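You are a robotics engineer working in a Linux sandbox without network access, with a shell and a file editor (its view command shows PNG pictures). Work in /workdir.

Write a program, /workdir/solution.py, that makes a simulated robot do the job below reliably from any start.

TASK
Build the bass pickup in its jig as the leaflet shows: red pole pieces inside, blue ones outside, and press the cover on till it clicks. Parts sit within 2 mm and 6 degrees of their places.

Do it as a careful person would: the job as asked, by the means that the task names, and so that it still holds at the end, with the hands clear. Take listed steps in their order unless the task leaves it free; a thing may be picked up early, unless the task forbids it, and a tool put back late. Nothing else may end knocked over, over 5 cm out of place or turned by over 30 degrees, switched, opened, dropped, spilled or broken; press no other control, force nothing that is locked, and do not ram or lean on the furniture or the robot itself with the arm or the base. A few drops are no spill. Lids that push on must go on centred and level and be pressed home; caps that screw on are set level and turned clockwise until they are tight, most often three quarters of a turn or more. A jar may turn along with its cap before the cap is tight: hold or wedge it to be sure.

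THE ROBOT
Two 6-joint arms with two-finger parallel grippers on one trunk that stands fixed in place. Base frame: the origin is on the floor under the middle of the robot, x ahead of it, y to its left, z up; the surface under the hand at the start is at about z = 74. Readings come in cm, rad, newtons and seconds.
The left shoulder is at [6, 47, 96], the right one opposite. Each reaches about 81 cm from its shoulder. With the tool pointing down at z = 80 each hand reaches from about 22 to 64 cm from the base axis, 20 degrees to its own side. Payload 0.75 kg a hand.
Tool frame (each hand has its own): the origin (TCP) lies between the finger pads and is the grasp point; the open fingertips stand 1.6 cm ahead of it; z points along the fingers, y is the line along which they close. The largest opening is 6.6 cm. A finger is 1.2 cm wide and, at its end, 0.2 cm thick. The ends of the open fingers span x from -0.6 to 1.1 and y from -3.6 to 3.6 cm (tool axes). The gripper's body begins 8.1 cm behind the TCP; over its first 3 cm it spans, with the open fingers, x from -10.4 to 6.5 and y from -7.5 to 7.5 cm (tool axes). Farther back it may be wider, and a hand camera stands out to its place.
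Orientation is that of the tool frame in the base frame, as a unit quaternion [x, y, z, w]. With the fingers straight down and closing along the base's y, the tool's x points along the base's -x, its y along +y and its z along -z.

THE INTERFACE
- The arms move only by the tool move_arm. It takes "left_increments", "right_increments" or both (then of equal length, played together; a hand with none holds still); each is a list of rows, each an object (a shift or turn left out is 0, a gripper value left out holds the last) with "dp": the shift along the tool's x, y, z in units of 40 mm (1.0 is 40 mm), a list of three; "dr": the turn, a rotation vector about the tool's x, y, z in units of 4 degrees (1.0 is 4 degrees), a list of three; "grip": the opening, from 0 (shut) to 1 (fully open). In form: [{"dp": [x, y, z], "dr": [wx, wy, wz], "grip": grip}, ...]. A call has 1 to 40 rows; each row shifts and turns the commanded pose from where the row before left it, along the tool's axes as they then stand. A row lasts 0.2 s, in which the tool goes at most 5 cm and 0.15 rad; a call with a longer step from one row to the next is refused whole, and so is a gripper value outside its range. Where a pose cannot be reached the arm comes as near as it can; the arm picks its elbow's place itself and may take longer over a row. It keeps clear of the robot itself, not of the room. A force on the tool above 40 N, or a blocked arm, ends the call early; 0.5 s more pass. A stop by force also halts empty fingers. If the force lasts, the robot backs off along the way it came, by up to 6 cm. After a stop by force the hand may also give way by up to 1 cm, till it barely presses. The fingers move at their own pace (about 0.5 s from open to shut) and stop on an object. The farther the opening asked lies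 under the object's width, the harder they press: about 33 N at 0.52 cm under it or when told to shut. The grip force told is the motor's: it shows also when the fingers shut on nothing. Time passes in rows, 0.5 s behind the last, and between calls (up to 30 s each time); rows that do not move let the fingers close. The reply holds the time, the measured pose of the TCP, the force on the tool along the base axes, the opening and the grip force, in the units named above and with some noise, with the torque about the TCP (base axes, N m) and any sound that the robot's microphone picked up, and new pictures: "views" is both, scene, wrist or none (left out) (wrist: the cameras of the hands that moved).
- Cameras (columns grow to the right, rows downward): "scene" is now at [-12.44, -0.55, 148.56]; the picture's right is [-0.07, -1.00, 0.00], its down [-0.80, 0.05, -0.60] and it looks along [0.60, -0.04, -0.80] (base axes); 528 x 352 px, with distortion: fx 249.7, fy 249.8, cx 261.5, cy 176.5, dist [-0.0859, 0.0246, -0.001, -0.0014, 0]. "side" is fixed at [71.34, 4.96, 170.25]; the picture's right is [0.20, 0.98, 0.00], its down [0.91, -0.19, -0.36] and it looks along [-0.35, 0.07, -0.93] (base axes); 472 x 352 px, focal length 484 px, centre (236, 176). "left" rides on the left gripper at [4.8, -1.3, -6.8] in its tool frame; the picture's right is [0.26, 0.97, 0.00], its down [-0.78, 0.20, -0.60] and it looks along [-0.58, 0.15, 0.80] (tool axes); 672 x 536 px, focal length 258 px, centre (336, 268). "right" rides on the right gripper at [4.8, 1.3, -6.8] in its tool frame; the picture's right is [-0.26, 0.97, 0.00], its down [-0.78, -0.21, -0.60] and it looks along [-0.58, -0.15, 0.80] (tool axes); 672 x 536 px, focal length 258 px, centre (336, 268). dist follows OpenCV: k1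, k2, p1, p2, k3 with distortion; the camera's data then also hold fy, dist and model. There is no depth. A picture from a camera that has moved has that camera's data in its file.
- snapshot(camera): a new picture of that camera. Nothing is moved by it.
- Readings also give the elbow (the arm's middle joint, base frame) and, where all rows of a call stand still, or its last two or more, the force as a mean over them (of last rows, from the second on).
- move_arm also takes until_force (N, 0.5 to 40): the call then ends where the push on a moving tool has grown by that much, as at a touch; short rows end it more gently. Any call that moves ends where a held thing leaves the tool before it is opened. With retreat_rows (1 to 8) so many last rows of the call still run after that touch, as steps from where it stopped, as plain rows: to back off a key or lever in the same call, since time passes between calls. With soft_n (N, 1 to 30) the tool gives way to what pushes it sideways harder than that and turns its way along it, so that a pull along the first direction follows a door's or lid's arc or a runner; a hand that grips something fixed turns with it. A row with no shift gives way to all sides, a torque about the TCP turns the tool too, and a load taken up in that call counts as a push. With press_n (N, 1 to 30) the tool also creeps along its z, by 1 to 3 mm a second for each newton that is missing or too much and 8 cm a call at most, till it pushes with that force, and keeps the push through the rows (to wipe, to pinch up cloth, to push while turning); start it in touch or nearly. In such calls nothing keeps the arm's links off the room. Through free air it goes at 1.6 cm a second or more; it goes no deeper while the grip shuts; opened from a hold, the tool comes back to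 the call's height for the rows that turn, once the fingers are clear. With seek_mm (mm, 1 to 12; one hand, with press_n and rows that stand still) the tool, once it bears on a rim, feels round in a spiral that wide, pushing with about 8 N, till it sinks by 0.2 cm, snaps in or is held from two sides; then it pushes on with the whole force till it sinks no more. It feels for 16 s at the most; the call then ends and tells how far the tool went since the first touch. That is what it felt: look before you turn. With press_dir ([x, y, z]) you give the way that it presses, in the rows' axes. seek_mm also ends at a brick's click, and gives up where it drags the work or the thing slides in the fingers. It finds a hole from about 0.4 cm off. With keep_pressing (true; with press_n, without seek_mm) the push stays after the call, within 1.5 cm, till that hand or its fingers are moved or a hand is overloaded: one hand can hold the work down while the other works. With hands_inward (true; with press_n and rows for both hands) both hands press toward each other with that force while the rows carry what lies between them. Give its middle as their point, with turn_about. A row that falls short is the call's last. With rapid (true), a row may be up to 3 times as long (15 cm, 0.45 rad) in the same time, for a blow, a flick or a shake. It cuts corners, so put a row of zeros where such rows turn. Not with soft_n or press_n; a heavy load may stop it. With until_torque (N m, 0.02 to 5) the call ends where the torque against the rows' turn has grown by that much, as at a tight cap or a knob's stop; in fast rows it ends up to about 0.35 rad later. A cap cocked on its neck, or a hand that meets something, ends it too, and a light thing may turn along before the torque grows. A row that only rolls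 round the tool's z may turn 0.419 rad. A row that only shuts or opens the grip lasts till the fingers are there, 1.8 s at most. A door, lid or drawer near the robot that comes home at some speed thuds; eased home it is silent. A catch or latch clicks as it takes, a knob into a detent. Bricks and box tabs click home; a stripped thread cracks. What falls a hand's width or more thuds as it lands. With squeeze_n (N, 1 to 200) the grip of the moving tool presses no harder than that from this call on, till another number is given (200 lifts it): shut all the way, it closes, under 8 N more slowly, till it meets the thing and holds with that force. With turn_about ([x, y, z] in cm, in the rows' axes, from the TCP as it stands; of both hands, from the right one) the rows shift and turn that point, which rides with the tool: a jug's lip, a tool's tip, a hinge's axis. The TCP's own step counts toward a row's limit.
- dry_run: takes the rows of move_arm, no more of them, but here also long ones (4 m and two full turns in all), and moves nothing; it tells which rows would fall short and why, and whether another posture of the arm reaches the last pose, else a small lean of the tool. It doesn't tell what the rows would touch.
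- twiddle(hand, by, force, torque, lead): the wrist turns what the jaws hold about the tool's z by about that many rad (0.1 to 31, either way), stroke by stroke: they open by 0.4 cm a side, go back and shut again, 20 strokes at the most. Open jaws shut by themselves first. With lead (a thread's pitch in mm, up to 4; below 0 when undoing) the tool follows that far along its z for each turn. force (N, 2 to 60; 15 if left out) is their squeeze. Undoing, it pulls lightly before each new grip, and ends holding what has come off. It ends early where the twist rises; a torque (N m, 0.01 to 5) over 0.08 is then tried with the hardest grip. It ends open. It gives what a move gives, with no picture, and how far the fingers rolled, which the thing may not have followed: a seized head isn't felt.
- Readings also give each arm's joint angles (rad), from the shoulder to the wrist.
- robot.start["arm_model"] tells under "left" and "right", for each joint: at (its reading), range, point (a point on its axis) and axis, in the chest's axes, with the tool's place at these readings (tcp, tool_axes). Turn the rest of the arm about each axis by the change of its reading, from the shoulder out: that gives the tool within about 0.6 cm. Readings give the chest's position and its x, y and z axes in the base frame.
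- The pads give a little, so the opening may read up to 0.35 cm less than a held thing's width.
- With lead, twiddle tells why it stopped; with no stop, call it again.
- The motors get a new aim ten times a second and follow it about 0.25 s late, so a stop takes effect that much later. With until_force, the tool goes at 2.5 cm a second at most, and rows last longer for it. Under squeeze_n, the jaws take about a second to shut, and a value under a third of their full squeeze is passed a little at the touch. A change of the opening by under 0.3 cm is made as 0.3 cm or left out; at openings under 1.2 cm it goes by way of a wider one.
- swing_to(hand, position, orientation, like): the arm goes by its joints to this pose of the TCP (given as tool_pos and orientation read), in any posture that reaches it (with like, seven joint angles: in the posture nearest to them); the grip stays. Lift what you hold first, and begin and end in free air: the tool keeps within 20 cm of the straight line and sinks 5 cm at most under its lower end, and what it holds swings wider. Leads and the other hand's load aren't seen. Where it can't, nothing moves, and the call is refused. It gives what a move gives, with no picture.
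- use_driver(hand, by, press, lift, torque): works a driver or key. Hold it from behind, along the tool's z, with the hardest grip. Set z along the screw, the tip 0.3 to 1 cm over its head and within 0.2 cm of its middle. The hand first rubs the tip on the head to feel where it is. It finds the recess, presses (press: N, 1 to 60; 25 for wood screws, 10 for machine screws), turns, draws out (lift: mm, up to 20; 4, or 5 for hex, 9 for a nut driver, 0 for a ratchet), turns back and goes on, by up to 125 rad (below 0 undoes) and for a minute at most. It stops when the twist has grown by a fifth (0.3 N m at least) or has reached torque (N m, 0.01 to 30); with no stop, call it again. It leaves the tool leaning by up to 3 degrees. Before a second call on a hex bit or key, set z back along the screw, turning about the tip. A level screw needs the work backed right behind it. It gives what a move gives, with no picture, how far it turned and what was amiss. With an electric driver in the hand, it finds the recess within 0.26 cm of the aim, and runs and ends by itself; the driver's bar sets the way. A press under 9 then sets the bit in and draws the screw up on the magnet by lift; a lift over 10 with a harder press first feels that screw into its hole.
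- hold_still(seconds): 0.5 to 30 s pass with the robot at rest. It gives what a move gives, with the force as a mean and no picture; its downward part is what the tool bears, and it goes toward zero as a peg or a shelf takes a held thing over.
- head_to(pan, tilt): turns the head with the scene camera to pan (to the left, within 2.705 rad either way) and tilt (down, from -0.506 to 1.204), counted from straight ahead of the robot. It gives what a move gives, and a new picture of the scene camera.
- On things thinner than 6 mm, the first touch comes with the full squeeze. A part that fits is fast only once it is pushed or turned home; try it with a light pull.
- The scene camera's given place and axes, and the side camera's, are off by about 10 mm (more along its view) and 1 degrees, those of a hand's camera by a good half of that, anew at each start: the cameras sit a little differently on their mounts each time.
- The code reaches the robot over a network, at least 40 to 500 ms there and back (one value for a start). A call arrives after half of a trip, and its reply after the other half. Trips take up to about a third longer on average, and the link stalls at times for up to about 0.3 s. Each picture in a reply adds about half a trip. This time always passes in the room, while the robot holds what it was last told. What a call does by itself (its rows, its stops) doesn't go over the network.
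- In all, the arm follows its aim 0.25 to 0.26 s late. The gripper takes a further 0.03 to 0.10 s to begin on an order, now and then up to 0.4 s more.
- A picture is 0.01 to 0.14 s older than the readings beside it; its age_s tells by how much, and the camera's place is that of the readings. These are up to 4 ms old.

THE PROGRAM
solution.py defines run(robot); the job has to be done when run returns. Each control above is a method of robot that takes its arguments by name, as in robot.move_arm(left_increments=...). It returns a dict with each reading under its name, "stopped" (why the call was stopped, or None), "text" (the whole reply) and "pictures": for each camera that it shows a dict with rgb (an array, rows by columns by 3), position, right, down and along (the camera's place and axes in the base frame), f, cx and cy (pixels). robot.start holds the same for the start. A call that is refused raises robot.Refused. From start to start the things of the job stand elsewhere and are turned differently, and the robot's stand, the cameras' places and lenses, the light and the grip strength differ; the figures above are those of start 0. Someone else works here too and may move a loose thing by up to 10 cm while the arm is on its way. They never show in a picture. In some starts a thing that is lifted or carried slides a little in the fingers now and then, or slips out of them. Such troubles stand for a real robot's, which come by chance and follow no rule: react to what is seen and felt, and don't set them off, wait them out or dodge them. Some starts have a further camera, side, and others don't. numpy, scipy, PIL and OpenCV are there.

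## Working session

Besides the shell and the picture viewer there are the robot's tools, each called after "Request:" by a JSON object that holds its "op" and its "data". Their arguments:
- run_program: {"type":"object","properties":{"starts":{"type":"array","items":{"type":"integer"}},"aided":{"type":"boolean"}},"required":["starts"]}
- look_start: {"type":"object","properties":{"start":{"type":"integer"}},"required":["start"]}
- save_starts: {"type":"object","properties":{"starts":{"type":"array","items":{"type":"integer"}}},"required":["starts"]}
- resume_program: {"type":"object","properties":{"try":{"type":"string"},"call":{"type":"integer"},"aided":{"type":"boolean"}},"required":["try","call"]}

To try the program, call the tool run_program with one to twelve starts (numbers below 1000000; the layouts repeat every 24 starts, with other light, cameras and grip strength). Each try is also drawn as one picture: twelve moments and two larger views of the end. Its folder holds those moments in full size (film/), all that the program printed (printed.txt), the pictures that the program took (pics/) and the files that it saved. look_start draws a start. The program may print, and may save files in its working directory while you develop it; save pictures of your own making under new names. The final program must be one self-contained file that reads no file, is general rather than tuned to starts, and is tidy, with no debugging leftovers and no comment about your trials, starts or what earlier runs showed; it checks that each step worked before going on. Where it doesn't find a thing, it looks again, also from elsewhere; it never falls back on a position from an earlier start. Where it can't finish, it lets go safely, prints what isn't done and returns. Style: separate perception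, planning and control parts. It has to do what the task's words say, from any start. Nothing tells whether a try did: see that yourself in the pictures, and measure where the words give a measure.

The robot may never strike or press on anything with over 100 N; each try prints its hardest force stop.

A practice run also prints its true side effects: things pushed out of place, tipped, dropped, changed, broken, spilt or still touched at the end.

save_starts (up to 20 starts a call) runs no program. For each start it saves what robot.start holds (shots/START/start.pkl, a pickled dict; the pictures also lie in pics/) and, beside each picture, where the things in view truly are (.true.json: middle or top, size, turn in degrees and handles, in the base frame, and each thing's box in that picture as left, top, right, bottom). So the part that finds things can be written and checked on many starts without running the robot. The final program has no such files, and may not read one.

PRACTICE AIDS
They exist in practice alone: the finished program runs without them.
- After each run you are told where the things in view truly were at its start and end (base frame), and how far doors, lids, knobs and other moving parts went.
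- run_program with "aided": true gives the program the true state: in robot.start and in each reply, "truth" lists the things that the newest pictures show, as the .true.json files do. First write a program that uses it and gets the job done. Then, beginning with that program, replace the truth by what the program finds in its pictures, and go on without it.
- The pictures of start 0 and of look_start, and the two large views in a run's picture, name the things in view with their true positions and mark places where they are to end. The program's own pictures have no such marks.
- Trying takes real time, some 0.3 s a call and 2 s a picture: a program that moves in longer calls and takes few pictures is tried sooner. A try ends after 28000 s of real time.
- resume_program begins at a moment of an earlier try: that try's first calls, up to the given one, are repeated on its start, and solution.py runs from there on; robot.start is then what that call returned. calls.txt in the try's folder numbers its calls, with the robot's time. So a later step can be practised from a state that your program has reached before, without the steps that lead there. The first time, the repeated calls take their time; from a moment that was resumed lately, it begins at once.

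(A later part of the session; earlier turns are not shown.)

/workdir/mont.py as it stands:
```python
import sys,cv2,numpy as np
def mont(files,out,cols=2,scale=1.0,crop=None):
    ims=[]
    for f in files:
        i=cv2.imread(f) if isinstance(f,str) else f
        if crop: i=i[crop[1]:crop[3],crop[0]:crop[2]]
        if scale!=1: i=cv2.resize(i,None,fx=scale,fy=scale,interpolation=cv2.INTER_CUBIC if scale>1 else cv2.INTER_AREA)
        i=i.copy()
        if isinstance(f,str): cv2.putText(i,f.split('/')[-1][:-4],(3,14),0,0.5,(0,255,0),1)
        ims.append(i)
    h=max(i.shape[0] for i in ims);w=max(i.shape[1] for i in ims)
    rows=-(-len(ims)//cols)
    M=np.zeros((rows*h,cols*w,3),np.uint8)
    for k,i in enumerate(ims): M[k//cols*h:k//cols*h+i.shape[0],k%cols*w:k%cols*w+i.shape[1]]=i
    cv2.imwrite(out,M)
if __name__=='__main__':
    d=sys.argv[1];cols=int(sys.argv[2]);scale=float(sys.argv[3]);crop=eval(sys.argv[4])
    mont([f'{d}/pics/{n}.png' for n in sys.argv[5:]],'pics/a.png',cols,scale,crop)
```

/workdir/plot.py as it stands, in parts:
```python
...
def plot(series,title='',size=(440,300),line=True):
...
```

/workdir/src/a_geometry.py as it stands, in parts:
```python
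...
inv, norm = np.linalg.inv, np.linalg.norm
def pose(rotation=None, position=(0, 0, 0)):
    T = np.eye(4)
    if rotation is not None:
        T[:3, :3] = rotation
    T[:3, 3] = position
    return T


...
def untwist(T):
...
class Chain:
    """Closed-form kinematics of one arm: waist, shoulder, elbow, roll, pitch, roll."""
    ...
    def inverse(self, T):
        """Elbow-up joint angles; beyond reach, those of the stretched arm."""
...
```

```bash
cd /workdir && cat src/d_finding.py
```

```text
# ======================================================================================
# Perception: finding things
# ======================================================================================

# Hue (degrees, from and to) and least saturation.
TINTS = {"red pole": (340, 371, 0.38), "blue pole": (200, 245, 0.3), "brass": (37, 60, 0.33),
         "wood": (20, 37, 0.25)}


@dataclass(eq=False)
class Thing:
    name: str
    T: np.ndarray

    @property
    def shape(self):
        return SHAPES[self.name]

    @property
    def solid(self):
        return self.shape.solid.moved(self.T)

    @property
    def is_pole(self):
        return isinstance(self.shape, Rod)

    @property
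    def middle(self):
        return apply(self.T, self.shape.middle if self.is_pole else self.shape.height * UP)


def tinted(view, tint):
    """The pixels that have this tint."""
    low, high, least = TINTS[tint]
    hue, saturation, value = np.moveaxis(view.hsv, 2, 0)
    return (((hue - low) % 360 < high - low) & (saturation > least) & (saturation * value > 18)
            & view.open)


def blobs(mask, least):
    """The pixels of each connected patch."""
    count, labels, stats, _ = cv2.connectedComponentsWithStats(mask.astype(np.uint8))
    for label, (x, y, width, height, area) in enumerate(stats):
        if label and area >= least:
            yield np.argwhere(labels[y:y + height, x:x + width] == label)[:, ::-1] + (x, y)


def box_round(points):
    """Pose, length and width of the smallest rectangle round level points."""
    (x, y), (a, b), angle = cv2.minAreaRect(points[:, :2].astype(np.float32))
    yaw = angle * DEG + (np.pi / 2 if b > a else 0)
    return pose(rot_z(yaw), (x, y, points[0, 2])), max(a, b), min(a, b)


def turned_like(T, other):
    """T or T turned half round, whichever is more like the other pose."""
    return T if T[:3, 0] @ other[:3, 0] >= 0 else T @ pose(rot_z(np.pi))


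def find_plate(view, expected=None):
    """The fit of the bare baseplate, in its own axes, or None."""
    guesses = [] if expected is None else [expected]
    for pixels in blobs(tinted(view, "brass"), 300):
        T, length, width = box_round(view.at_height(pixels, TABLE_Z + PLATE_TOP))
        if on_table(T[:3, 3]) and 7.5 < length < 12 and 4.2 < width < 7:
            guesses.append(turned_like(T, pose(rot_z(-np.pi / 2))))
    fits = []
    for guess in guesses:
        fit = fit_model([view], PLATE, lambda x: guess @ twist(x), [2] * 3 + [0.1] * 3,
                        (14, 10, 7, 5, 3, 2, 2, 2))
        near = expected is None or norm((fit.T - expected)[:3, 3]) < 6
        if near and fit.matched.sum() > 95 and fit.support() > 0.75 and tilt_of(fit.T) < 12 * DEG:
            fits.append(fit)
    return max(fits, key=lambda fit: fit.matched.sum(), default=None)


def find_rack(views, screens):
    """The pose of the wooden rack, or None."""
    points = [view.at_height(pixels, TABLE_Z + RACK.height) for view in views
              for pixels in blobs(tinted(view, "wood") & ~view.silhouette(screens, 3), 400)]
    boxes = [box_round(p) for p in points if on_table(p).all()]
    boxes = [(abs(length - RACK.length) + 2 * abs(width - RACK.width), T)
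             for T, length, width in boxes]
    misfit, T = min(boxes, key=lambda box: box[0], default=(np.inf, None))
    return T @ shift(z=-RACK.height) if misfit < 3 else None


def step_score(view, edges, poses):
    """For each pose, how much of the edges lies on steps from light inside to dark outside."""
    grey = np.log(cv2.GaussianBlur(view.rgb.mean(axis=2), (0, 0), 1.0) + 20)
    grey[~view.open] = np.nan
    grey[[0, -1]] = grey[:, [0, -1]] = np.nan
    inner, outer = (sample(grey, view.project(
        (edges.points + side * edges.outward) @ poses[:, :3, :3].transpose(0, 2, 1)
        + poses[:, None, :3, 3])) for side in (-0.35, 0.35))
    return np.nan_to_num(np.clip(inner - outer, -0.15, 0.15) / 0.15).sum(axis=1)


def find_leaflet(views, jig):
    """The pose of the leaflet that stands behind the jig, or None."""
    poses = np.array([jig @ pose(rot_z(turn * DEG)) @ shift(along, behind, -PLATE_TOP)
                      for turn in range(-25, 26, 2) for behind in np.arange(5, 28, 0.4)
                      for along in (-15, 0, 15)])
    T = poses[np.argmax(sum(step_score(view, LEAFLET.foot, poses) for view in views))]
    poses = np.array([T @ shift(along) for along in np.arange(-25, 25, 0.3)])
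    T = poses[np.argmax(sum(step_score(view, LEAFLET.edges(None), poses) for view in views))]
    fit = fit_model(views, LEAFLET, lambda x: T @ pose(rot_z(x[2]), (x[0], x[1], 0)), (1, 1, 0.05))
    return fit.T if fit.matched[FOOT] > 15 and fit.support(FOOT) > 0.4 else None


def paint_overlap(view, name, T, screens=()):
    """How well a pole's paint and the pixels of its colour cover each other, from 0 to 1."""
    shown = ~view.silhouette(screens) & view.open
    paint = SHAPES[name].paint.moved(T)
    inside, near = view.silhouette([paint]) & shown, view.silhouette([paint], 4) & shown
    colour = tinted(view, name)
    return np.sum(colour & inside) / max(np.sum(inside | colour & near), 1)


def spot_poles(view, screens):
    """Poles by their paint, each taken to stand on the table."""
    shown = ~view.silhouette(screens, 2)
    for name in ("red pole", "blue pole"):
        rod = SHAPES[name]
        for pixels in blobs(tinted(view, name) & shown, 12):
            T = pose(None, view.at_height(pixels.mean(axis=0), TABLE_Z + rod.middle[2]) - rod.middle)
            outline = view.project(apply(T, rod.paint.corners)).astype(np.float32)
            area = cv2.contourArea(cv2.convexHull(outline))
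            compact = len(pixels) > 0.75 * cv2.contourArea(cv2.convexHull(pixels))
            if on_table(T[:3, 3]) and compact and area > 25 and 0.5 < len(pixels) / area < 2.0:
                yield Thing(name, T)


def edge_field(view, z, scale, screens):
    """The edges of the picture laid out flat at height z, as doubled-angle vectors."""
    fine = 2 * scale
    xs, ys = (np.arange(low * fine, high * fine) / fine + 0.5 / fine for low, high in WORK_AREA.T)
    points = np.stack(np.broadcast_arrays(xs[None], ys[:, None], z), axis=-1)
    pixels = view.project(points).astype(np.float32)
    flat = cv2.remap(np.log(cv2.GaussianBlur(view.rgb, (0, 0), 0.7) + 20), pixels, None,
                     cv2.INTER_LINEAR)
    shown = cv2.remap((view.open & ~view.silhouette(screens, 2)).astype(np.uint8), pixels, None,
                      cv2.INTER_NEAREST)
    shown &= norm(points - view.eye, axis=-1) < 55
    flat, shown = (cv2.resize(a, None, fx=0.5, fy=0.5, interpolation=cv2.INTER_AREA)
                   for a in (flat, cv2.erode(shown, np.ones((7, 7), np.uint8))))
    gx, gy = (cv2.Sobel(flat, -1, *order) / 8 for order in ((1, 0), (0, 1)))
    doubled = np.stack([np.mean(gx * gx - gy * gy, axis=2), np.mean(2 * gx * gy, axis=2)], axis=-1)
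    return doubled / (norm(doubled, axis=-1, keepdims=True) + 0.04 ** 2) * shown[..., None]


def match_slab(view, slab, screens, scale=5):
    """Rough poses at which the slab's top face matches the picture's edges."""
    field_ = edge_field(view, TABLE_Z + slab.height, scale, screens).astype(np.float32)
    half = int(5.5 * scale)
    field_ = cv2.copyMakeBorder(field_, *[half] * 4, cv2.BORDER_CONSTANT)
    yaws, scores = np.arange(36) * 5 * DEG, []
    for yaw in yaws:
        edges = slab.top.moved(pose(rot_z(yaw)))
        angle = 2 * np.arctan2(edges.outward[:, 1], edges.outward[:, 0])
        template = np.zeros((2 * half + 1, 2 * half + 1, 2), np.float32)
        column, row = np.rint(edges.points[:, :2] * scale + half).astype(int).T
        np.add.at(template, (row, column), np.c_[np.cos(angle), np.sin(angle)] / len(angle))
        scores.append(cv2.matchTemplate(field_, template, cv2.TM_CCORR))
    best, turn = np.max(scores, axis=0), np.argmax(scores, axis=0)
    peaks = np.argwhere((best > 0.3) & (best == cv2.dilate(best, np.ones((5, 5), np.uint8))))
    for row, column in sorted(peaks, key=lambda peak: -best[tuple(peak)])[:8]:
        x, y = WORK_AREA[0] + (np.array([column, row]) + 0.5) / scale
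        yield pose(rot_z(yaws[turn[row, column]]), (x, y, TABLE_Z))


def coil_colour(view, T, screens):
    points = apply(T, [(x, y, COIL.height) for x in np.linspace(-3, 3, 13) for y in (-0.8, 0.8)])
    red, _, blue = np.median(sample(view.rgb, view.project(points[view.sees(points, screens)])), 0)
    return "cream coil" if red > 1.1 * blue and red > 90 else "black coil"


def spot_slabs(view, screens):
    """Coils and the cover that lie on the table."""
    fits = [(slab, fit_free([view], slab, T, (0.4, 0.4, 0.15), (0.01, 0.01, 0.08), screens=screens,
                            reaches=(5, 3, 2, 2)))
            for slab in (COVER, COIL) for T in match_slab(view, slab, screens)]
    found = []
    for slab, fit in sorted(fits, key=lambda item: -item[1].matched.sum()):
        whole = fit.shown[[OUTLINE, HOLES]].sum() > 0.65 * len(slab.top.points)
        if whole and fit.support(OUTLINE) > 0.6 and fit.support(HOLES) > 0.5:
            thing = Thing("cover" if slab is COVER else coil_colour(view, fit.T, screens), fit.T)
            if all(other.solid.distance(thing.middle - 0.5 * UP) > 0.5 for other in found):
                found.append(thing)
    return found
```

```bash
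cd /workdir && cat src/g_planning.py src/h_control.py
```

```text
# ======================================================================================
# Planning
# ======================================================================================

LONGEST_SPAN = 59.2
TRAVEL_HEIGHT = TABLE_Z + 7.0       # of the fingertips
HOVER = 2.5                         # above a grasp
TABLE = Solid.box((-50, 150), (-150, 150), (0, TABLE_Z))

# How far the fingers' lowest corner reaches below the top of a part that they hold.
GRIP_DEPTH = {"black coil": 0.6, "cream coil": 0.5, "cover": 1.0, "red pole": 0.8, "blue pole": 0.8}


def raised(T, height):
    return shift(z=height) @ T


def tip_of(tool):
    return apply(tool, TIP)


@functools.lru_cache(64)
def hand_shape(opening):
    """The hand's bodies, and points on their edges."""
    fingers = finger_solids(opening)
    points = [s.outline(0.3 if s.corners[:, 2].max() > 0 else 1.0) for s in fingers + HAND_BODY]
    return fingers + HAND_BODY, np.unique(np.vstack(points).round(3), axis=0)


def clearance(tool, opening, obstacles, load=None):
    """The least distance of the hand, and of the points that it carries, from the obstacles."""
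    solids, points = hand_shape(round(opening, 1))
    points = apply(tool, points if load is None else np.vstack([points, load]))
    least = 10.0
    for obstacle in obstacles:
        if obstacle.distance(tool[:3, 3]) < 24:
            least = min(least, obstacle.distance(points).min())
        if least < 0:
            break
        if obstacle.distance(tool[:3, 3]) < 12 and obstacle is not TABLE:
            corners = apply(inv(tool), obstacle.corners)
            least = min(least, *(solid.distance(corners).min() for solid in solids))
    return least


def strain(model, tool):
    """How awkward a pose is for an arm; infinite where it is out of reach."""
    span, q = model.chain.span(tool), model.joints_for(tool)
    room = np.minimum(q - model.chain.low, model.chain.high - q).min()
    if span > LONGEST_SPAN or room < 0.1 or q[4] < 0.22:
        return np.inf
    return (max(span - 56.5, 0) / 2) ** 2 + (max(0.55 - q[4], 0) / 0.2) ** 2 + max(0.3 - room, 0) * 5


def lifted(tool):
    return raised(tool, max(TRAVEL_HEIGHT - tip_of(tool)[2], 0))


def joint_path(stations, step):
    """Joint angles from station to station, no joint turning by more than step at a time."""
    return [a + (b - a) * t for a, b in zip(stations, stations[1:])
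            for t in np.linspace(0, 1, int(abs(b - a).max() / step) + 2)[1:]]


def plan_route(model, start, goal, opening, obstacles, load=None):
    """Stations in joint angles from one pose to another, clear of the obstacles, or None."""
    first, last = model.joints_for(lifted(start)), model.joints_for(lifted(goal))
    margin = min(2.0, *(clearance(model.tool(q), opening, obstacles, load) - 0.2
                        for q in (first, last)))
    halfway = model.tool((first + last) / 2)
    inward = unit((model.chain.shoulder - halfway[:3, 3]) * (1, 1, 0))
    for up, back in ((0, 0), (3, 0), (5, 5), (9, 10), (14, 15), (20, 20)):
        via = (first + last) / 2
        via[:3] = model.joints_for(shift(*(up * UP + back * inward)) @ halfway)[:3]
        stations = [first, via, last] if up else [first, last]
        if all(clearance(model.tool(q), opening, obstacles, load) > margin
               for q in joint_path(stations, 0.07)):
            return stations
    return None


def aimed_at(model, point, heading, lean, distance):
    """The tool pose from which the camera has the point clear of the fingers."""
    spot = apply(model.mount, unit(np.array([0, -0.55, 1.0])) * distance)
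    return pose(hand_axes(heading, lean), point) @ shift(*-spot)


def bearing(model, point):
    x, y, _ = point - model.chain.shoulder
    return np.arctan2(y, x)


def plate_view(model, jig, taken, obstacles, margin):
    """The view of the baseplate in the posture that is most unlike those taken so far."""
    rim, options = apply(jig, PLATE.top.points), []
    for turn, lean, distance in itertools.product(range(-165, 180, 30), (-40, -25, 5, 20, 35),
                                                  (15, 18, 22, 28)):
        tool = aimed_at(model, jig[:3, 3], bearing(model, jig[:3, 3]) + turn * DEG, lean * DEG,
                        distance)
        if strain(model, tool) < 3:
            q = model.joints_for(tool)
            novelty = min([norm((q - other) * (3, 2, 2, 1, 2, 0.5)) for other in taken], default=0)
            options.append((0.06 * distance - novelty, tool))
    for _, tool in sorted(options, key=lambda option: option[0]):
        if (clearance(tool, FULL_OPENING, obstacles) > margin
                and model.camera(tool, FULL_OPENING).sees(rim, margin=margin / 10).mean() > 0.9):
            return tool
    return None


@dataclass
class Grasp:
    """A way to hold a part: the tool's pose in the part's axes."""
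    model: ArmModel
    tool: np.ndarray
    cost: float


def is_lying(thing):
    return tilt_of(thing.T) > 45 * DEG


def grasps_of(thing, models):
    """All grasps with the fingers on the part's two sides."""
    shape = thing.shape
    leans, offsets = range(6, 49, 3), (0,) if thing.is_pole else (0, -1, 1, -2, 2, -2.8, 2.8)
    if is_lying(thing):
        leans = (42, 45, 48, 51, 60, 75, 90)
    for model, degrees, side, offset in itertools.product(models, leans, (-1, 1), offsets):
        lean = side * degrees * DEG
        bite = GRIP_DEPTH[thing.name] - TIP_HALF_WIDTH * abs(np.sin(lean))
        if is_lying(thing):
            bite, offset = 0.6, side * (0.3 - TIP_HALF_WIDTH * np.cos(lean))
        tool = pose(hand_axes(0, lean), (offset, 0, shape.height - bite)) @ shift(*-TIP)
        yield Grasp(model, tool, (degrees / 28) ** 2 + (offset / 1.6) ** 2 + (side > 0) * 1.0)


def equivalents(T, shape):
    """The poses in which a part looks the same."""
    turns = 24 if isinstance(shape, Rod) and tilt_of(T) < 45 * DEG else 2
    return [T @ pose(rot_z(2 * np.pi * k / turns)) for k in range(turns)]


class Site:
    """A place where a part is taken or left, and the hand's room there."""

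    def __init__(self, T, shape, obstacles, play):
        self.T, self.poses = T, equivalents(T, shape)
        self.obstacles, self.opening = obstacles, min(shape.width + play, FULL_OPENING)
        self.checked = {}

    def options(self, grasp):
        costs = [(strain(grasp.model, T @ grasp.tool), k) for k, T in enumerate(self.poses)]
        return sorted(option for option in costs if option[0] < np.inf)

    def best(self, grasp):
        """The cost and the part's pose of the best approach; crowded ones cost more."""
        if id(grasp) not in self.checked:
            best = np.inf, None
            for cost, k in self.options(grasp):
                tool = self.poses[k] @ grasp.tool
                if cost < best[0] and strain(grasp.model, lifted(tool)) < np.inf:
                    room = min(clearance(raised(tool, h), self.opening, self.obstacles)
                               for h in (0, 0.7, 1.5, HOVER, 5))
                    cost += 12 * max(0.45 - room, 0) if room > 0.03 else np.inf
                    if cost < best[0]:
                        best = cost, self.poses[k]
            self.checked[id(grasp)] = best
        return self.checked[id(grasp)]


@dataclass
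class Carry:
    """One pick and place: the grasp, and the part's poses before and after."""
    grasp: Grasp
    source: np.ndarray
    target: np.ndarray
    cost: float


def plan_carry(grasps, source, target):
    """The easiest carry from one site to another, or None."""
    bounds = []
    for grasp in grasps:
        there = target.options(grasp)
        here = source.options(grasp) if there else []
        if here:
            bounds.append((grasp.cost + there[0][0] + here[0][0], grasp))
    best = None
    for bound, grasp in sorted(bounds, key=lambda item: item[0]):
        if best and bound >= best.cost:
            break
        leaving, after = target.best(grasp)
        taking, before = source.best(grasp) if leaving < np.inf else (np.inf, None)
        cost = grasp.cost + taking + leaving
        if cost < (best.cost if best else np.inf):
            best = Carry(grasp, before, after, cost)
    return best

# ======================================================================================
# Control
# ======================================================================================


class Trouble(Exception):
    """A step did not work out."""


class Arm:
    """Moves one arm so that its tool truly gets where it is sent.

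    Each joint stays put while its reading minus its command lies within a band. The band's
    two edges are learnt from the moves in free air, and allowed for in the commands.
    """

    def __init__(self, robot, side):
        self.robot, self.side = robot, side
        self.model = ArmModel(robot.start, side)
        self.chain = self.model.chain
        self.command = self.chain.at_start
        self.learnt = np.zeros((2, 6))
        self.note(robot.start)

    def note(self, reply):
        self.reply = reply
        turn = Rotation.from_quat(reply[self.side + "_orientation"]).as_matrix()
        self.q = self.chain.inverse(pose(turn, reply[self.side + "_tool_pos"]))
        self.joints = np.delete(reply[self.side + "_joint angles"], 2) * (-1, 1, 1, -1, 1, -1)
        self.opening = reply[self.side + "_gripper_width"]

    @property
    def tool(self):
        return self.model.tool(self.q)

    def band(self, q):
        lever = self.chain.gravity_levers(q)[0]
        weight = np.array([0, 30 * lever - 16, -2, 0, 2, 0])
        friction = np.array([3, 6 + 11 * abs(lever), 7, 2, 3, 2])
        return np.array([weight - friction, weight + friction]) / 1000 + self.learnt

    def learn(self, before, sense, rate):
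        """Updates the bands after a move whose end drove the joints in this sense."""
        aim = self.chain.inverse(self.command)
        beyond = self.joints - aim - self.band(aim)
        pushed = (self.joints - before) * sense > 0.0025
        seen = np.array([(beyond[0] < 0) | pushed & (sense > 0), (beyond[1] > 0) | pushed & (sense < 0)])
        self.learnt += rate * beyond * (seen + 0.5 * (seen[::-1] & ~seen))

    def row_to(self, T):
        step, self.command = untwist(inv(self.command) @ T), T
        return {"dp": (step[:3] / 4).tolist(), "dr": (step[3:] / (4 * DEG)).round(6).tolist()}

    def rows_to(self, aim):
        """Rows that take the command to these joint angles."""
        start = self.chain.inverse(self.command)
        way = norm((self.chain.forward(aim) - self.command)[:3, 3])
        count = int(max(way / 3.5, abs(aim - start).sum() / 0.14)) + 1
        return [self.row_to(self.chain.forward(q)) for q in np.linspace(start, aim, count + 1)[1:]]

    def send(self, rows, **options):
        for first in range(0, len(rows), 40):
            self.note(self.robot.move_arm(**{self.side + "_increments": rows[first:first + 40]},
                                          **options))
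            if self.reply["stopped"]:
                self.command = self.chain.forward(self.q)
                raise Trouble(f"the {self.side} arm was stopped: {self.reply['stopped']}")

    def follow(self, path, opening=None, **options):
        """Runs through a list of joint readings, taking up each joint's slack first."""
        rows, here, before, sense = [], self.q, self.joints, np.zeros(6)

        def aim(q):
            low, high = self.band(q)
            return q - (high + low) / 2 + (high - low) / 2 * sense

        for q in path:
            last, sense = sense, np.where(abs(q - here) > 0.002, np.sign(q - here), sense)
            if sense[1] != last[1]:
                rows += self.rows_to(aim(here))
            rows += self.rows_to(aim(q))
            here = q
        if opening is not None:
            rows[0]["grip"] = float(np.clip(opening / FULL_OPENING, 0, 1))
        self.send(rows + [{"dp": [0, 0, 0]}], **options)
        self.learn(before, sense, 0.5)

    def straight(self, start, goal, step):
        """Joint readings along a straight line."""
        count = int(norm((goal - start)[:3, 3]) / step) + 1
        middle = tip_of(start)
        change = np.r_[tip_of(goal) - middle, untwist(goal @ inv(start))[3:]]
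        return [self.model.joints_for(turned_about(start, middle, change * t))
                for t in np.linspace(0, 1, count + 1)[1:]]

    def slide(self, goal, step=0.4):
        self.follow(self.straight(self.tool, goal, step))

    def travel(self, goal, obstacles, opening=None, load=None):
        """Goes up, across and down to the goal."""
        widest = max(self.opening, opening or 0)
        stations = plan_route(self.model, self.tool, goal, widest, obstacles, load)
        if stations is None:
            raise Trouble(f"no free way for the {self.side} hand")
        self.follow(self.straight(self.tool, lifted(self.tool), 1.0) + joint_path(stations, 0.05)
                    + self.straight(lifted(goal), goal, 0.6), opening)

    def push(self, way, step=0.15, **options):
        """Shifts the command without turning it."""
        count = int(norm(way) / step) + 1
        self.send([self.row_to(shift(*np.divide(way, count)) @ self.command) for _ in range(count)],
                  **options)

    def nudge(self, point, goal, slack=0.0, free=True):
        """Shifts the command so far that the point, given in tool axes, should get to the goal.

        Shifts are followed more truly than turns. The height may be off by slack.
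        """
        aim, to_aims = jacobian(lambda d: self.chain.inverse(shift(*d) @ self.command), np.zeros(3))
        here, to_point = jacobian(lambda q: apply(self.model.tool(q), point), self.q)
        low, high = self.band(aim) - (self.joints - aim)
        low, high, way = np.minimum(low, 0), np.maximum(high, 0), np.zeros(3)
        for _ in range(400):
            miss = goal - here - to_point @ np.clip(0, to_aims @ way + low, to_aims @ way + high)
            miss[2] -= np.clip(miss[2], -slack, slack)
            way += 0.5 * miss * (norm(miss) > 0.008)
        before = self.joints
        self.push(way)
        if free:
            self.learn(before, np.sign(to_aims @ way), 0.7)

    def settle(self, point, goal, across=0.03, slack=0.08, tries=8):
        """Nudges till the point is at the goal."""
        for attempt in range(tries + 1):
            miss = goal - apply(self.tool, point)
            if norm(miss[:2]) < across and abs(miss[2]) < slack + across:
                return True
            if attempt < tries:
                self.nudge(point, goal, slack)
        return False

    def grip(self, opening, **options):
        self.send([{"grip": float(np.clip(opening / FULL_OPENING, 0, 1))}], **options)

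    def look(self):
        picture = self.robot.snapshot(camera=self.side)["pictures"][self.side]
        view = self.model.view(picture, self.opening)
        self.q = view.q
        return view
```

```bash
cd /workdir && cat exp1.py exp2.py devload.py
```

```text
import pickle
LOG=[]
def run(robot):
    np.set_printoptions(precision=2,suppress=True,linewidth=200)
    arms={s:Arm(robot,s) for s in('left','right')}
    for a in arms.values():
        def wrap_follow(a,f):
            def follow(path,*k,**kw):
                q0=a.q;f(path,*k,**kw);LOG.append(('move',a.side,q0,path[-1],a.chain.inverse(a.command),a.q,a.sense.copy(),a.bias.copy(),a.reply['time_s']))
            return follow
        a.follow=wrap_follow(a,a.follow)
    def park(a,obs):
        sg=1 if a.side=='left' else -1
        a.travel(pose(hand_axes(-sg*.3,0),(30,sg*42,100)),obs)
    cal=Calibration();obs=[TABLE]
    park(arms['right'],obs)
    try:
      for a in arms.values():
        taken=[]
        for k in range(10):
            if cal.jig is None:
                p=np.array([52,5,75.]);T=aimed_at(a.model,p,bearing(a.model,p)+.3,25*DEG,30)
            else:
                obs=[TABLE,LEAFLET.solid.moved(cal.jig@shift(0,7,-PLATE_TOP))]+[s.moved(cal.jig) for s in JIG]
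                T=plate_view(a.model,cal.jig,taken,obs,6 if k<3 else 3)
                if T is None: print('no view');break
            a.travel(T,obs,FULL_OPENING);v=a.look();taken.append(v.q)
            f=find_plate(v,cal.jig);LOG.append(('view',a.side,v.q,v.rgb.clip(0,255).astype(np.uint8),f and (inv(v.T)@f.T,f.information)))
            if f is None: print(a.side,k,'no plate');continue
            pre=cal.jig is not None and (f.T-cal.jig)[:3,3]*10
            cal.add(a.model,v,f);print(a.side,k,v.q,'pre',pre,'sup %.2f'%f.support(),'t',a.reply['time_s'])
        print(a.model.x[:6]/DEG,a.model.x[6:9],a.model.x[9:]/DEG,cal.jig[:3,3],yaw_of(cal.jig)/DEG,norm(cal.misses(cal.jig),axis=1))
        if a.side=='left':
            for hd,ln in((-70,-30),(-20,-30),(-45,32)):
              for dx in(0,1.9,-1):
                G=pose(hand_axes(hd*DEG,ln*DEG) if ln>0 else hand_axes(hd*DEG+np.pi,ln*DEG),cal.jig[:3,3]+(dx,dx/2,3.5))@shift(*-TIP)
                if strain(a.model,G)==np.inf: print('unreach',hd,ln);continue
                a.travel(G,obs);o=[(tip_of(a.tool)-tip_of(G))*10]
                for i in range(5):
                    a.settle(G,across=0,tries=1);o.append((tip_of(a.tool)-tip_of(G))*10)
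                for dz in(.3,.6,1.2):
                    a.slide(raised(G,-dz),.15);o.append((tip_of(a.tool)-tip_of(raised(G,-dz)))*10)
                print(hd,ln,' | '.join('%4.1f %4.1f %4.1f'%tuple(e) for e in o))
        park(a,obs)
    finally: pickle.dump(LOG,open('log.pkl','wb'))

import pickle
LOG=[]
def run(robot):
    np.set_printoptions(precision=1,suppress=True,linewidth=200)
    a=Arm(robot,'left');rng=np.random.default_rng(1)
    for hd,ln,p in((110,-28,(52,5,83)),(150,-30,(52,3,83)),(90,-36,(52,1,83)),(-45,32,(52,0,83)),(120,-25,(40,20,83)),(110,-28,(52,5,83)),(150,-30,(52,3,83)),(90,-36,(52,1,83))):
        G=pose(hand_axes(hd*DEG,ln*DEG),p);a.travel(G,[TABLE]);g=tip_of(G);o=[(tip_of(a.tool)-g)*10];g=g+rng.normal(0,.07,3)
        for i in range(6):
            a.nudge(TIP,g,.08);o.append((tip_of(a.tool)-g)*10);LOG.append((a.command,a.reply,a.learnt.copy()))
        for i in range(5):
            g=g-.15*UP;a.nudge(TIP,g,.02);o.append((tip_of(a.tool)-g)*10);LOG.append((a.command,a.reply,a.learnt.copy()))
        print(' '.join('%.1f/%.1f'%(norm(e[:2]),e[2]) for e in o),'rot',untwist(a.tool@inv(G))[3:]/DEG)
    print(a.learnt*1e3)
    pickle.dump(LOG,open('log.pkl','wb'))
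import pickle,sys,glob,time
for _f in sorted(glob.glob('/workdir/src/[a-z]_*.py')): exec(compile(open(_f).read(),_f,'exec'))
np.set_printoptions(precision=2,suppress=True,linewidth=200,floatmode='fixed',sign=' ')
from mont import mont
def bgr(p): return np.ascontiguousarray(np.clip(p['rgb'] if isinstance(p,dict) else p.rgb,0,255).astype(np.uint8)[...,::-1])
def gam(i,g=0.55): return (255*(i/255.)**g).astype(np.uint8)
def view3(h,pic,opening=6.6,_c={}):
    if not _c:
        st=pickle.load(open('shots/3/start.pkl','rb'));cal=pickle.load(open('cal3.pkl','rb'))
        for k in cal:
            m=_c[k]=ArmModel(st,k);m.x[:6]=cal[k][1];m.x[6:12]=untwist(inv(m.given_mount)@cal[k][2])
    return _c[h].view(pic,opening)
def rect(v,T,xr,yr,ppc):
    X,Y=np.meshgrid(np.arange(xr[0]*ppc,xr[1]*ppc)/ppc,np.arange(yr[0]*ppc,yr[1]*ppc)/ppc)
    uv=v.project(apply(T,np.stack([X,Y,0*X],-1))).astype(np.float32)
    return np.ascontiguousarray(np.clip(cv2.remap(v.rgb,uv[...,0],uv[...,1],cv2.INTER_CUBIC),0,255).astype(np.uint8)[...,::-1])
def grid(im,xr,yr,ppc,step=1,col=(0,255,0)):
    o=im.copy()
    for x in np.arange(np.ceil(xr[0]),xr[1],step): cv2.line(o,(int((x-xr[0])*ppc),0),(int((x-xr[0])*ppc),9999),col if x else (0,0,255));cv2.putText(o,'%g'%x,(int((x-xr[0])*ppc)+2,12),0,.4,col)
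    for y in np.arange(np.ceil(yr[0]),yr[1],step): cv2.line(o,(0,int((y-yr[0])*ppc)),(9999,int((y-yr[0])*ppc)),col if y else (0,0,255));cv2.putText(o,'%g'%y,(2,int((y-yr[0])*ppc)-2),0,.4,col)
    return cv2.addWeighted(im,.55,o,.45,0)
def overlay(v,items,size=330,pad=12,g=.7,text='',screens=()):
    """crop round the first item; draws model edge points of all (shape,T)"""
    U=[]
    for sh,T in items:
        e=sh.edges(apply(inv(T),v.eye));P=apply(T,e.points);U.append((v.project(P),v.sees(P,screens)))
    u=np.clip(U[0][0],0,v.size);c=(u.min(0)+u.max(0))/2;s=size/(np.ptp(u,axis=0).max()+2*pad)
    A=np.array([[s,0,size/2-s*c[0]],[0,s,size/2-s*c[1]]]);im=gam(cv2.warpAffine(bgr(v),A,(size,size),flags=cv2.INTER_CUBIC),g)
    for k,(u,ok) in enumerate(U):
        for p in (u[ok]-c)*s+size/2: cv2.circle(im,(int(p[0]*16),int(p[1]*16)),14,[(0,255,0),(255,255,0),(255,0,255)][min(k,2)],-1,cv2.LINE_AA,4)
    cv2.putText(im,text,(3,14),0,.45,(0,255,255));return im
def dims(views,make,d0,T,free=(0,1,2,5),iters=6):
    """joint fit of shape dimensions and pose; each view may shift a little"""
    d=np.array(d0,float);n=len(d);x=np.zeros(6);sh=np.zeros((len(views),3))
    for reach in (4,3,2,2,2,2)[:iters]:
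        F=[]
        for k,v in enumerate(views):
            Tk=shift(*sh[k])@T@twist(x);eye=apply(inv(Tk),v.eye);e=make(d).edges(eye);ok=v.sees(apply(Tk,e.points))
            if ok.sum()>10: F.append((k,v,eye,ok,len(ok),*search_edges(v,e[ok].moved(Tk),reach)))
        def res(z):
            S=make(z[:n]);xx=np.zeros(6);xx[list(free)]=z[n:n+len(free)];s=z[n+len(free):].reshape(-1,3);o=[]
            for k,v,eye,ok,m,px,nr,w in F:
                P=S.edges(eye).points
                o.append(np.sum((v.project(apply(shift(*s[k])@T@twist(xx),P[ok]))-px)*nr,1)*np.sqrt(w) if len(P)==m else np.zeros(ok.sum()))
            return np.concatenate(o+[s.ravel()/0.02,(z[:n]-d0)/0.5])
        z0=np.r_[d,x[list(free)],sh.ravel()];r,J=jacobian(res,z0);st=np.zeros(len(z0))
        for i in range(6):
            w=1/(1+((r+J@st)/(0.2*reach))**2)**2;w[-sh.size-n:]=1;st=-np.linalg.solve(J.T@(J*w[:,None])+1e-6*np.eye(len(z0)),J.T@(w*r))
        z=z0+st;d=z[:n];x[list(free)]=z[n:n+len(free)];sh=z[n+len(free):].reshape(-1,3)
    return d,T@twist(x),sh
```

View /workdir/start0/pics/000_left.png

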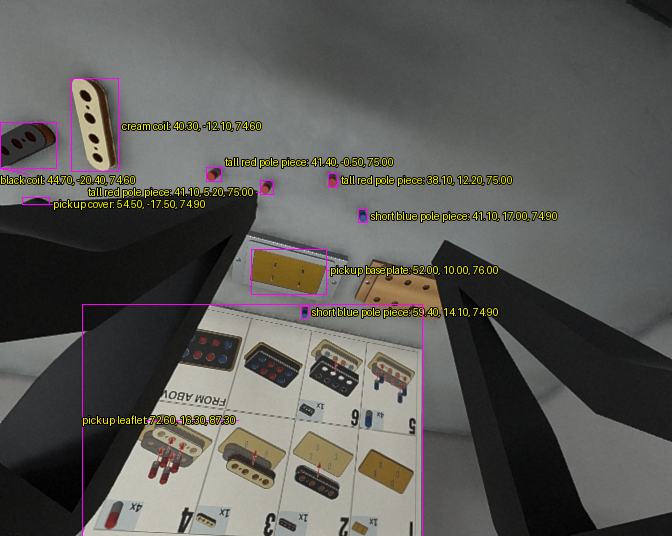

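```bash
cd /workdir && python3 -c "
import json
d=json.load(open('shots/1/pics/'+[f for f in sorted(__import__('os').listdir('shots/1/pics')) if 'true' in f][1]))
print(json.dumps(d)[:2500])
"; ls runs/011_start1; cat mont.py plot.py
```

```text
{"time_s": 0.0, "things": [{"name": "cream coil", "centre": [57.0, -5.4, 74.6], "size": [8.4, 2.2, 1.3], "yaw": -166.0, "tilt": 0, "foot_top_z": [74.0, 75.3], "box": [405, 259, 435, 302]}, {"name": "black coil", "centre": [42.7, 5.3, 74.6], "size": [8.4, 2.2, 1.3], "yaw": -32.0, "tilt": 0, "foot_top_z": [74.0, 75.3], "box": [478, 127, 539, 192]}, {"name": "tall red pole piece", "centre": [46.0, 26.8, 75.0], "size": [1.0, 1.0, 2.1], "yaw": 119.0, "tilt": 0, "foot_top_z": [74.0, 76.1]}, {"name": "tall red pole piece", "centre": [59.0, 13.8, 75.0], "size": [1.0, 1.0, 2.1], "yaw": 132.0, "tilt": 0, "foot_top_z": [74.0, 76.1]}, {"name": "tall red pole piece", "centre": [62.4, 14.9, 75.0], "size": [1.0, 1.0, 2.1], "yaw": 92.0, "tilt": 0, "foot_top_z": [74.0, 76.1]}, {"name": "tall red pole piece", "centre": [42.4, 15.2, 75.0], "size": [1.0, 1.0, 2.1], "yaw": 145.0, "tilt": 0, "foot_top_z": [74.0, 76.1], "box": [597, 133, 623, 147]}, {"name": "short blue pole piece", "centre": [29.3, 10.3, 74.9], "size": [1.0, 1.0, 1.9], "yaw": -142.0, "tilt": 0, "foot_top_z": [74.0, 75.9]}, {"name": "short blue pole piece", "centre": [42.6, 42.7, 74.9], "size": [1.0, 1.0, 1.9], "yaw": -43.0, "tilt": 0, "foot_top_z": [74.0, 75.9]}, {"name": "short blue pole piece", "centre": [36.0, 16.2, 74.9], "size": [1.0, 1.0, 1.9], "yaw": -151.0, "tilt": 0, "foot_top_z": [74.0, 75.9], "box": [629, 53, 661, 68]}, {"name": "short blue pole piece", "centre": [59.6, 27.6, 74.9], "size": [1.0, 1.0, 1.9], "yaw": -18.0, "tilt": 0, "foot_top_z": [74.0, 75.9]}, {"name": "pickup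 cover", "centre": [52.4, -18.7, 74.9], "size": [8.9, 4.9, 1.8], "yaw": -110.0, "tilt": 0, "foot_top_z": [74.0, 75.7], "box": [298, 261, 360, 295]}, {"name": "pickup baseplate", "centre": [52.0, 10.0, 76.0], "size": [9.6, 5.4, 1.2], "yaw": -90.0, "tilt": 0, "foot_top_z": [75.4, 76.6]}]}
calls.txt
film
film.png
log.pkl
pics
printed.txt
solution.py
import sys,cv2,numpy as np
def mont(files,out,cols=2,scale=1.0,crop=None):
    ims=[]
    for f in files:
        i=cv2.imread(f) if isinstance(f,str) else f
        if crop: i=i[crop[1]:crop[3],crop[0]:crop[2]]
        if scale!=1: i=cv2.resize(i,None,fx=scale,fy=scale,interpolation=cv2.INTER_CUBIC if scale>1 else cv2.INTER_AREA)
        i=i.copy()
        if isinstance(f,str): cv2.putText(i,f.split('/')[-1][:-4],(3,14),0,0.5,(0,255,0),1)
        ims.append(i)
    h=max(i.shape[0] for i in ims);w=max(i.shape[1] for i in ims)
    rows=-(-len(ims)//cols)
    M=np.zeros((rows*h,cols*w,3),np.uint8)
    for k,i in enumerate(ims): M[k//cols*h:k//cols*h+i.shape[0],k%cols*w:k%cols*w+i.shape[1]]=i
    cv2.imwrite(out,M)
if __name__=='__main__':
    d=sys.argv[1];cols=int(sys.argv[2]);scale=float(sys.argv[3]);crop=eval(sys.argv[4])
    mont([f'{d}/pics/{n}.png' for n in sys.argv[5:]],'pics/a.png',cols,scale,crop)
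import cv2,numpy as np
COL=[(200,0,0),(0,0,220),(0,150,0),(0,150,200),(150,0,150),(100,100,0),(0,0,0)]
def plot(series,title='',size=(440,300),line=True):
    W,H=size;im=np.full((H,W,3),255,np.uint8)
    X=np.concatenate([np.asarray(s[0],float) for s in series]);Y=np.concatenate([np.asarray(s[1],float) for s in series])
    x0,x1,y0,y1=np.nanmin(X),np.nanmax(X),np.nanmin(Y),np.nanmax(Y)
    if x1==x0:x1+=1
    if y1==y0:y1+=1
    f=lambda x,y:(int(45+(x-x0)/(x1-x0)*(W-55)),int(H-22-(y-y0)/(y1-y0)*(H-42)))
    for t in np.linspace(0,1,5):
        x=x0+t*(x1-x0);y=y0+t*(y1-y0)
        cv2.line(im,f(x,y0),f(x,y1),(225,225,225));cv2.line(im,f(x0,y),f(x1,y),(225,225,225))
        cv2.putText(im,f'{x:.3g}',(f(x,y0)[0]-14,H-6),0,0.38,(0,0,0));cv2.putText(im,f'{y:.3g}',(1,f(x0,y)[1]+4),0,0.38,(0,0,0))
    for k,s in enumerate(series):
        P=[f(x,y) for x,y in zip(s[0],s[1]) if np.isfinite(x+y)]
        for i,p in enumerate(P):
            cv2.circle(im,p,2,COL[k%7],-1)
            if line and i: cv2.line(im,P[i-1],p,COL[k%7])
    cv2.putText(im,title,(50,13),0,0.45,(0,0,0))
    return im
```

```bash
cd /workdir && for r in runs/008* runs/009* runs/010*; do echo == $r; sed -n '/^import pickle/,$p' $r/solution.py | cut -c1-220; done; head -5 runs/011_start1/calls.txt | cut -c1-400
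```

```text
== runs/008_start0
import pickle
LOG=[]
def run(robot):
    a=Arm(robot,'left')
    a.travel(pose(hand_axes(-50*DEG,30*DEG),(50,5,84)),[TABLE])
    def step(tag,dp,dr,n):
        for i in range(n):
            d=np.r_[dp(i) if callable(dp) else dp,dr(i) if callable(dr) else dr].astype(float)
            a.command=a.command@twist(d)
            a.send([{"dp":(d[:3]/4).tolist(),"dr":(d[3:]/4/DEG).tolist()}]);LOG.append((tag,a.command,a.reply))
    Z=(0,0,0)
    step('zero',Z,Z,8)
    step('tiny',Z,lambda i:(0,0,1e-5*(-1)**i),10)
    step('tinyp',lambda i:(0,1e-4*(-1)**i,0),Z,10)
    step('py',(0,.025,0),Z,30);step('py',(0,-.025,0),Z,30)
    step('rz',Z,(0,0,.001),45)
    step('ry',Z,(0,.001,0),45)
    step('rx',Z,(.001,0,0),45)
    pickle.dump(LOG,open('log.pkl','wb'))
== runs/009_start0
import pickle
LOG=[]
def run(robot):
    a=Arm(robot,'left')
    a.travel(pose(hand_axes(-60*DEG,22*DEG),(44,8,88)),[TABLE]);T0=a.command.copy()
    rng=np.random.default_rng(0)
    for i in range(400):
        T=T0@twist(np.r_[0,0,0,rng.uniform(-.04,.04,3)]);d=untwist(inv(a.command)@T);a.command=T
        a.send([{"dp":(d[:3]/4).tolist(),"dr":(d[3:]/4/DEG).tolist()},{"dp":[0,0,0]}]);LOG.append(('r',a.command,a.reply))
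    pickle.dump(LOG,open('log.pkl','wb'))
== runs/010_start0
import pickle
LOG=[]
def run(robot):
    a=Arm(robot,'left')
    a.travel(pose(hand_axes(110*DEG,-28*DEG),(51,4,83)),[TABLE]);T0=a.command.copy()
    rng=np.random.default_rng(0)
    for i in range(330):
        s=1.5 if i<110 or i>=220 else .15
        T=shift(*rng.uniform(-s,s,3))@(T0 if s>1 else a.command);d=untwist(inv(a.command)@T);a.command=T
        a.send([{"dp":(d[:3]/4).tolist(),**({"dr":[0,0,1e-6]} if i>=220 else {})},{"dp":[0,0,0]}]);LOG.append(('r',a.command,a.reply))
    pickle.dump(LOG,open('log.pkl','wb'))
1 8.2 s move_arm
2 9.2 s move_arm
3 10.9 s move_arm
4 11.9 s move_arm
5 12.9 s move_arm
```

```bash
cd /workdir && cat > an.py <<'E'
from devload import *
from plot import plot
L=pickle.load(open('runs/008_start0/log.pkl','rb'))
st=pickle.load(open('shots/0/start.pkl','rb'));ch=Chain(st,'left')
C=np.array([ch.inverse(c) for t,c,r in L]);J=np.array([np.delete(r['left_joint angles'],2)*(-1,1,1,-1,1,-1) for t,c,r in L])
M=[pose(Rotation.from_quat(r['left_orientation']).as_matrix(),r['left_tool_pos']) for t,c,r in L]
Q=np.array([ch.inverse(m) for m in M])
E=np.array([untwist(inv(L[0][1])@m) for m in M]);Ec=np.array([untwist(inv(L[0][1])@c) for t,c,r in L])
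n=np.arange(len(L));ims=[]
for j in range(6): ims.append(plot([(n,(C[:,j]-C[0,j])*1e3),(n,(Q[:,j]-C[0,j])*1e3)],'q%d cmd(blue) read(red)'%(j+1),(520,230)))
for j in range(6): ims.append(plot([(n,Ec[:,j]*(10 if j<3 else 1e3)),(n,E[:,j]*(10 if j<3 else 1e3))],'tool %s'%'x y z rx ry rz'.split()[j],(520,230)))
mont(ims,'pics/a.png',3)
print(L[5][2]['text'][:900])
E
python3 an.py
```

```text
time_s: 11.4
left_tool_pos: [49.75, 5.09, 83.97]
left_orientation: [0.407, 0.877, -0.11, 0.231]
left_contact_force: [-5.1, 5.0, 2.6]
left_mean force: [-5.7, 4.98, 2.48]
left_torque: [0.19, 0.14, -0.02]
left_gripper_width: 6.6
left_finger_force: 0.1
left_joint angles: [0.742, 0.709, 0.0, 1.332, 0.122, 0.593, -0.211]
left_elbow: [23.7, 30.8, 114.89]
right_tool_pos: [25.96, -12.69, 108.82]
right_orientation: [-0.002, 1.0, -0.007, -0.003]
right_contact_force: [-0.8, 0.7, 0.3]
right_mean force: [0.01, 0.39, 0.2]
right_torque: [-0.01, 0.05, 0.03]
right_gripper_width: 6.6
right_finger_force: 0.0
right_joint angles: [1.044, 0.147, 0.0, 1.292, 0.0, 1.719, 1.04]
right_elbow: [11.19, -38.11, 124.8]
left joints allow a turn about the tool's z of: [2.793, -3.142]
chest position: [-0.0, -0.0, 95.99]
chest axes: [[1.0, 0.0, 0.0], [0.0, 1.0, 0.0], [0.0, 0.0, 1.0]]
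head pan, tilt: [-0.068, 0.932]
```

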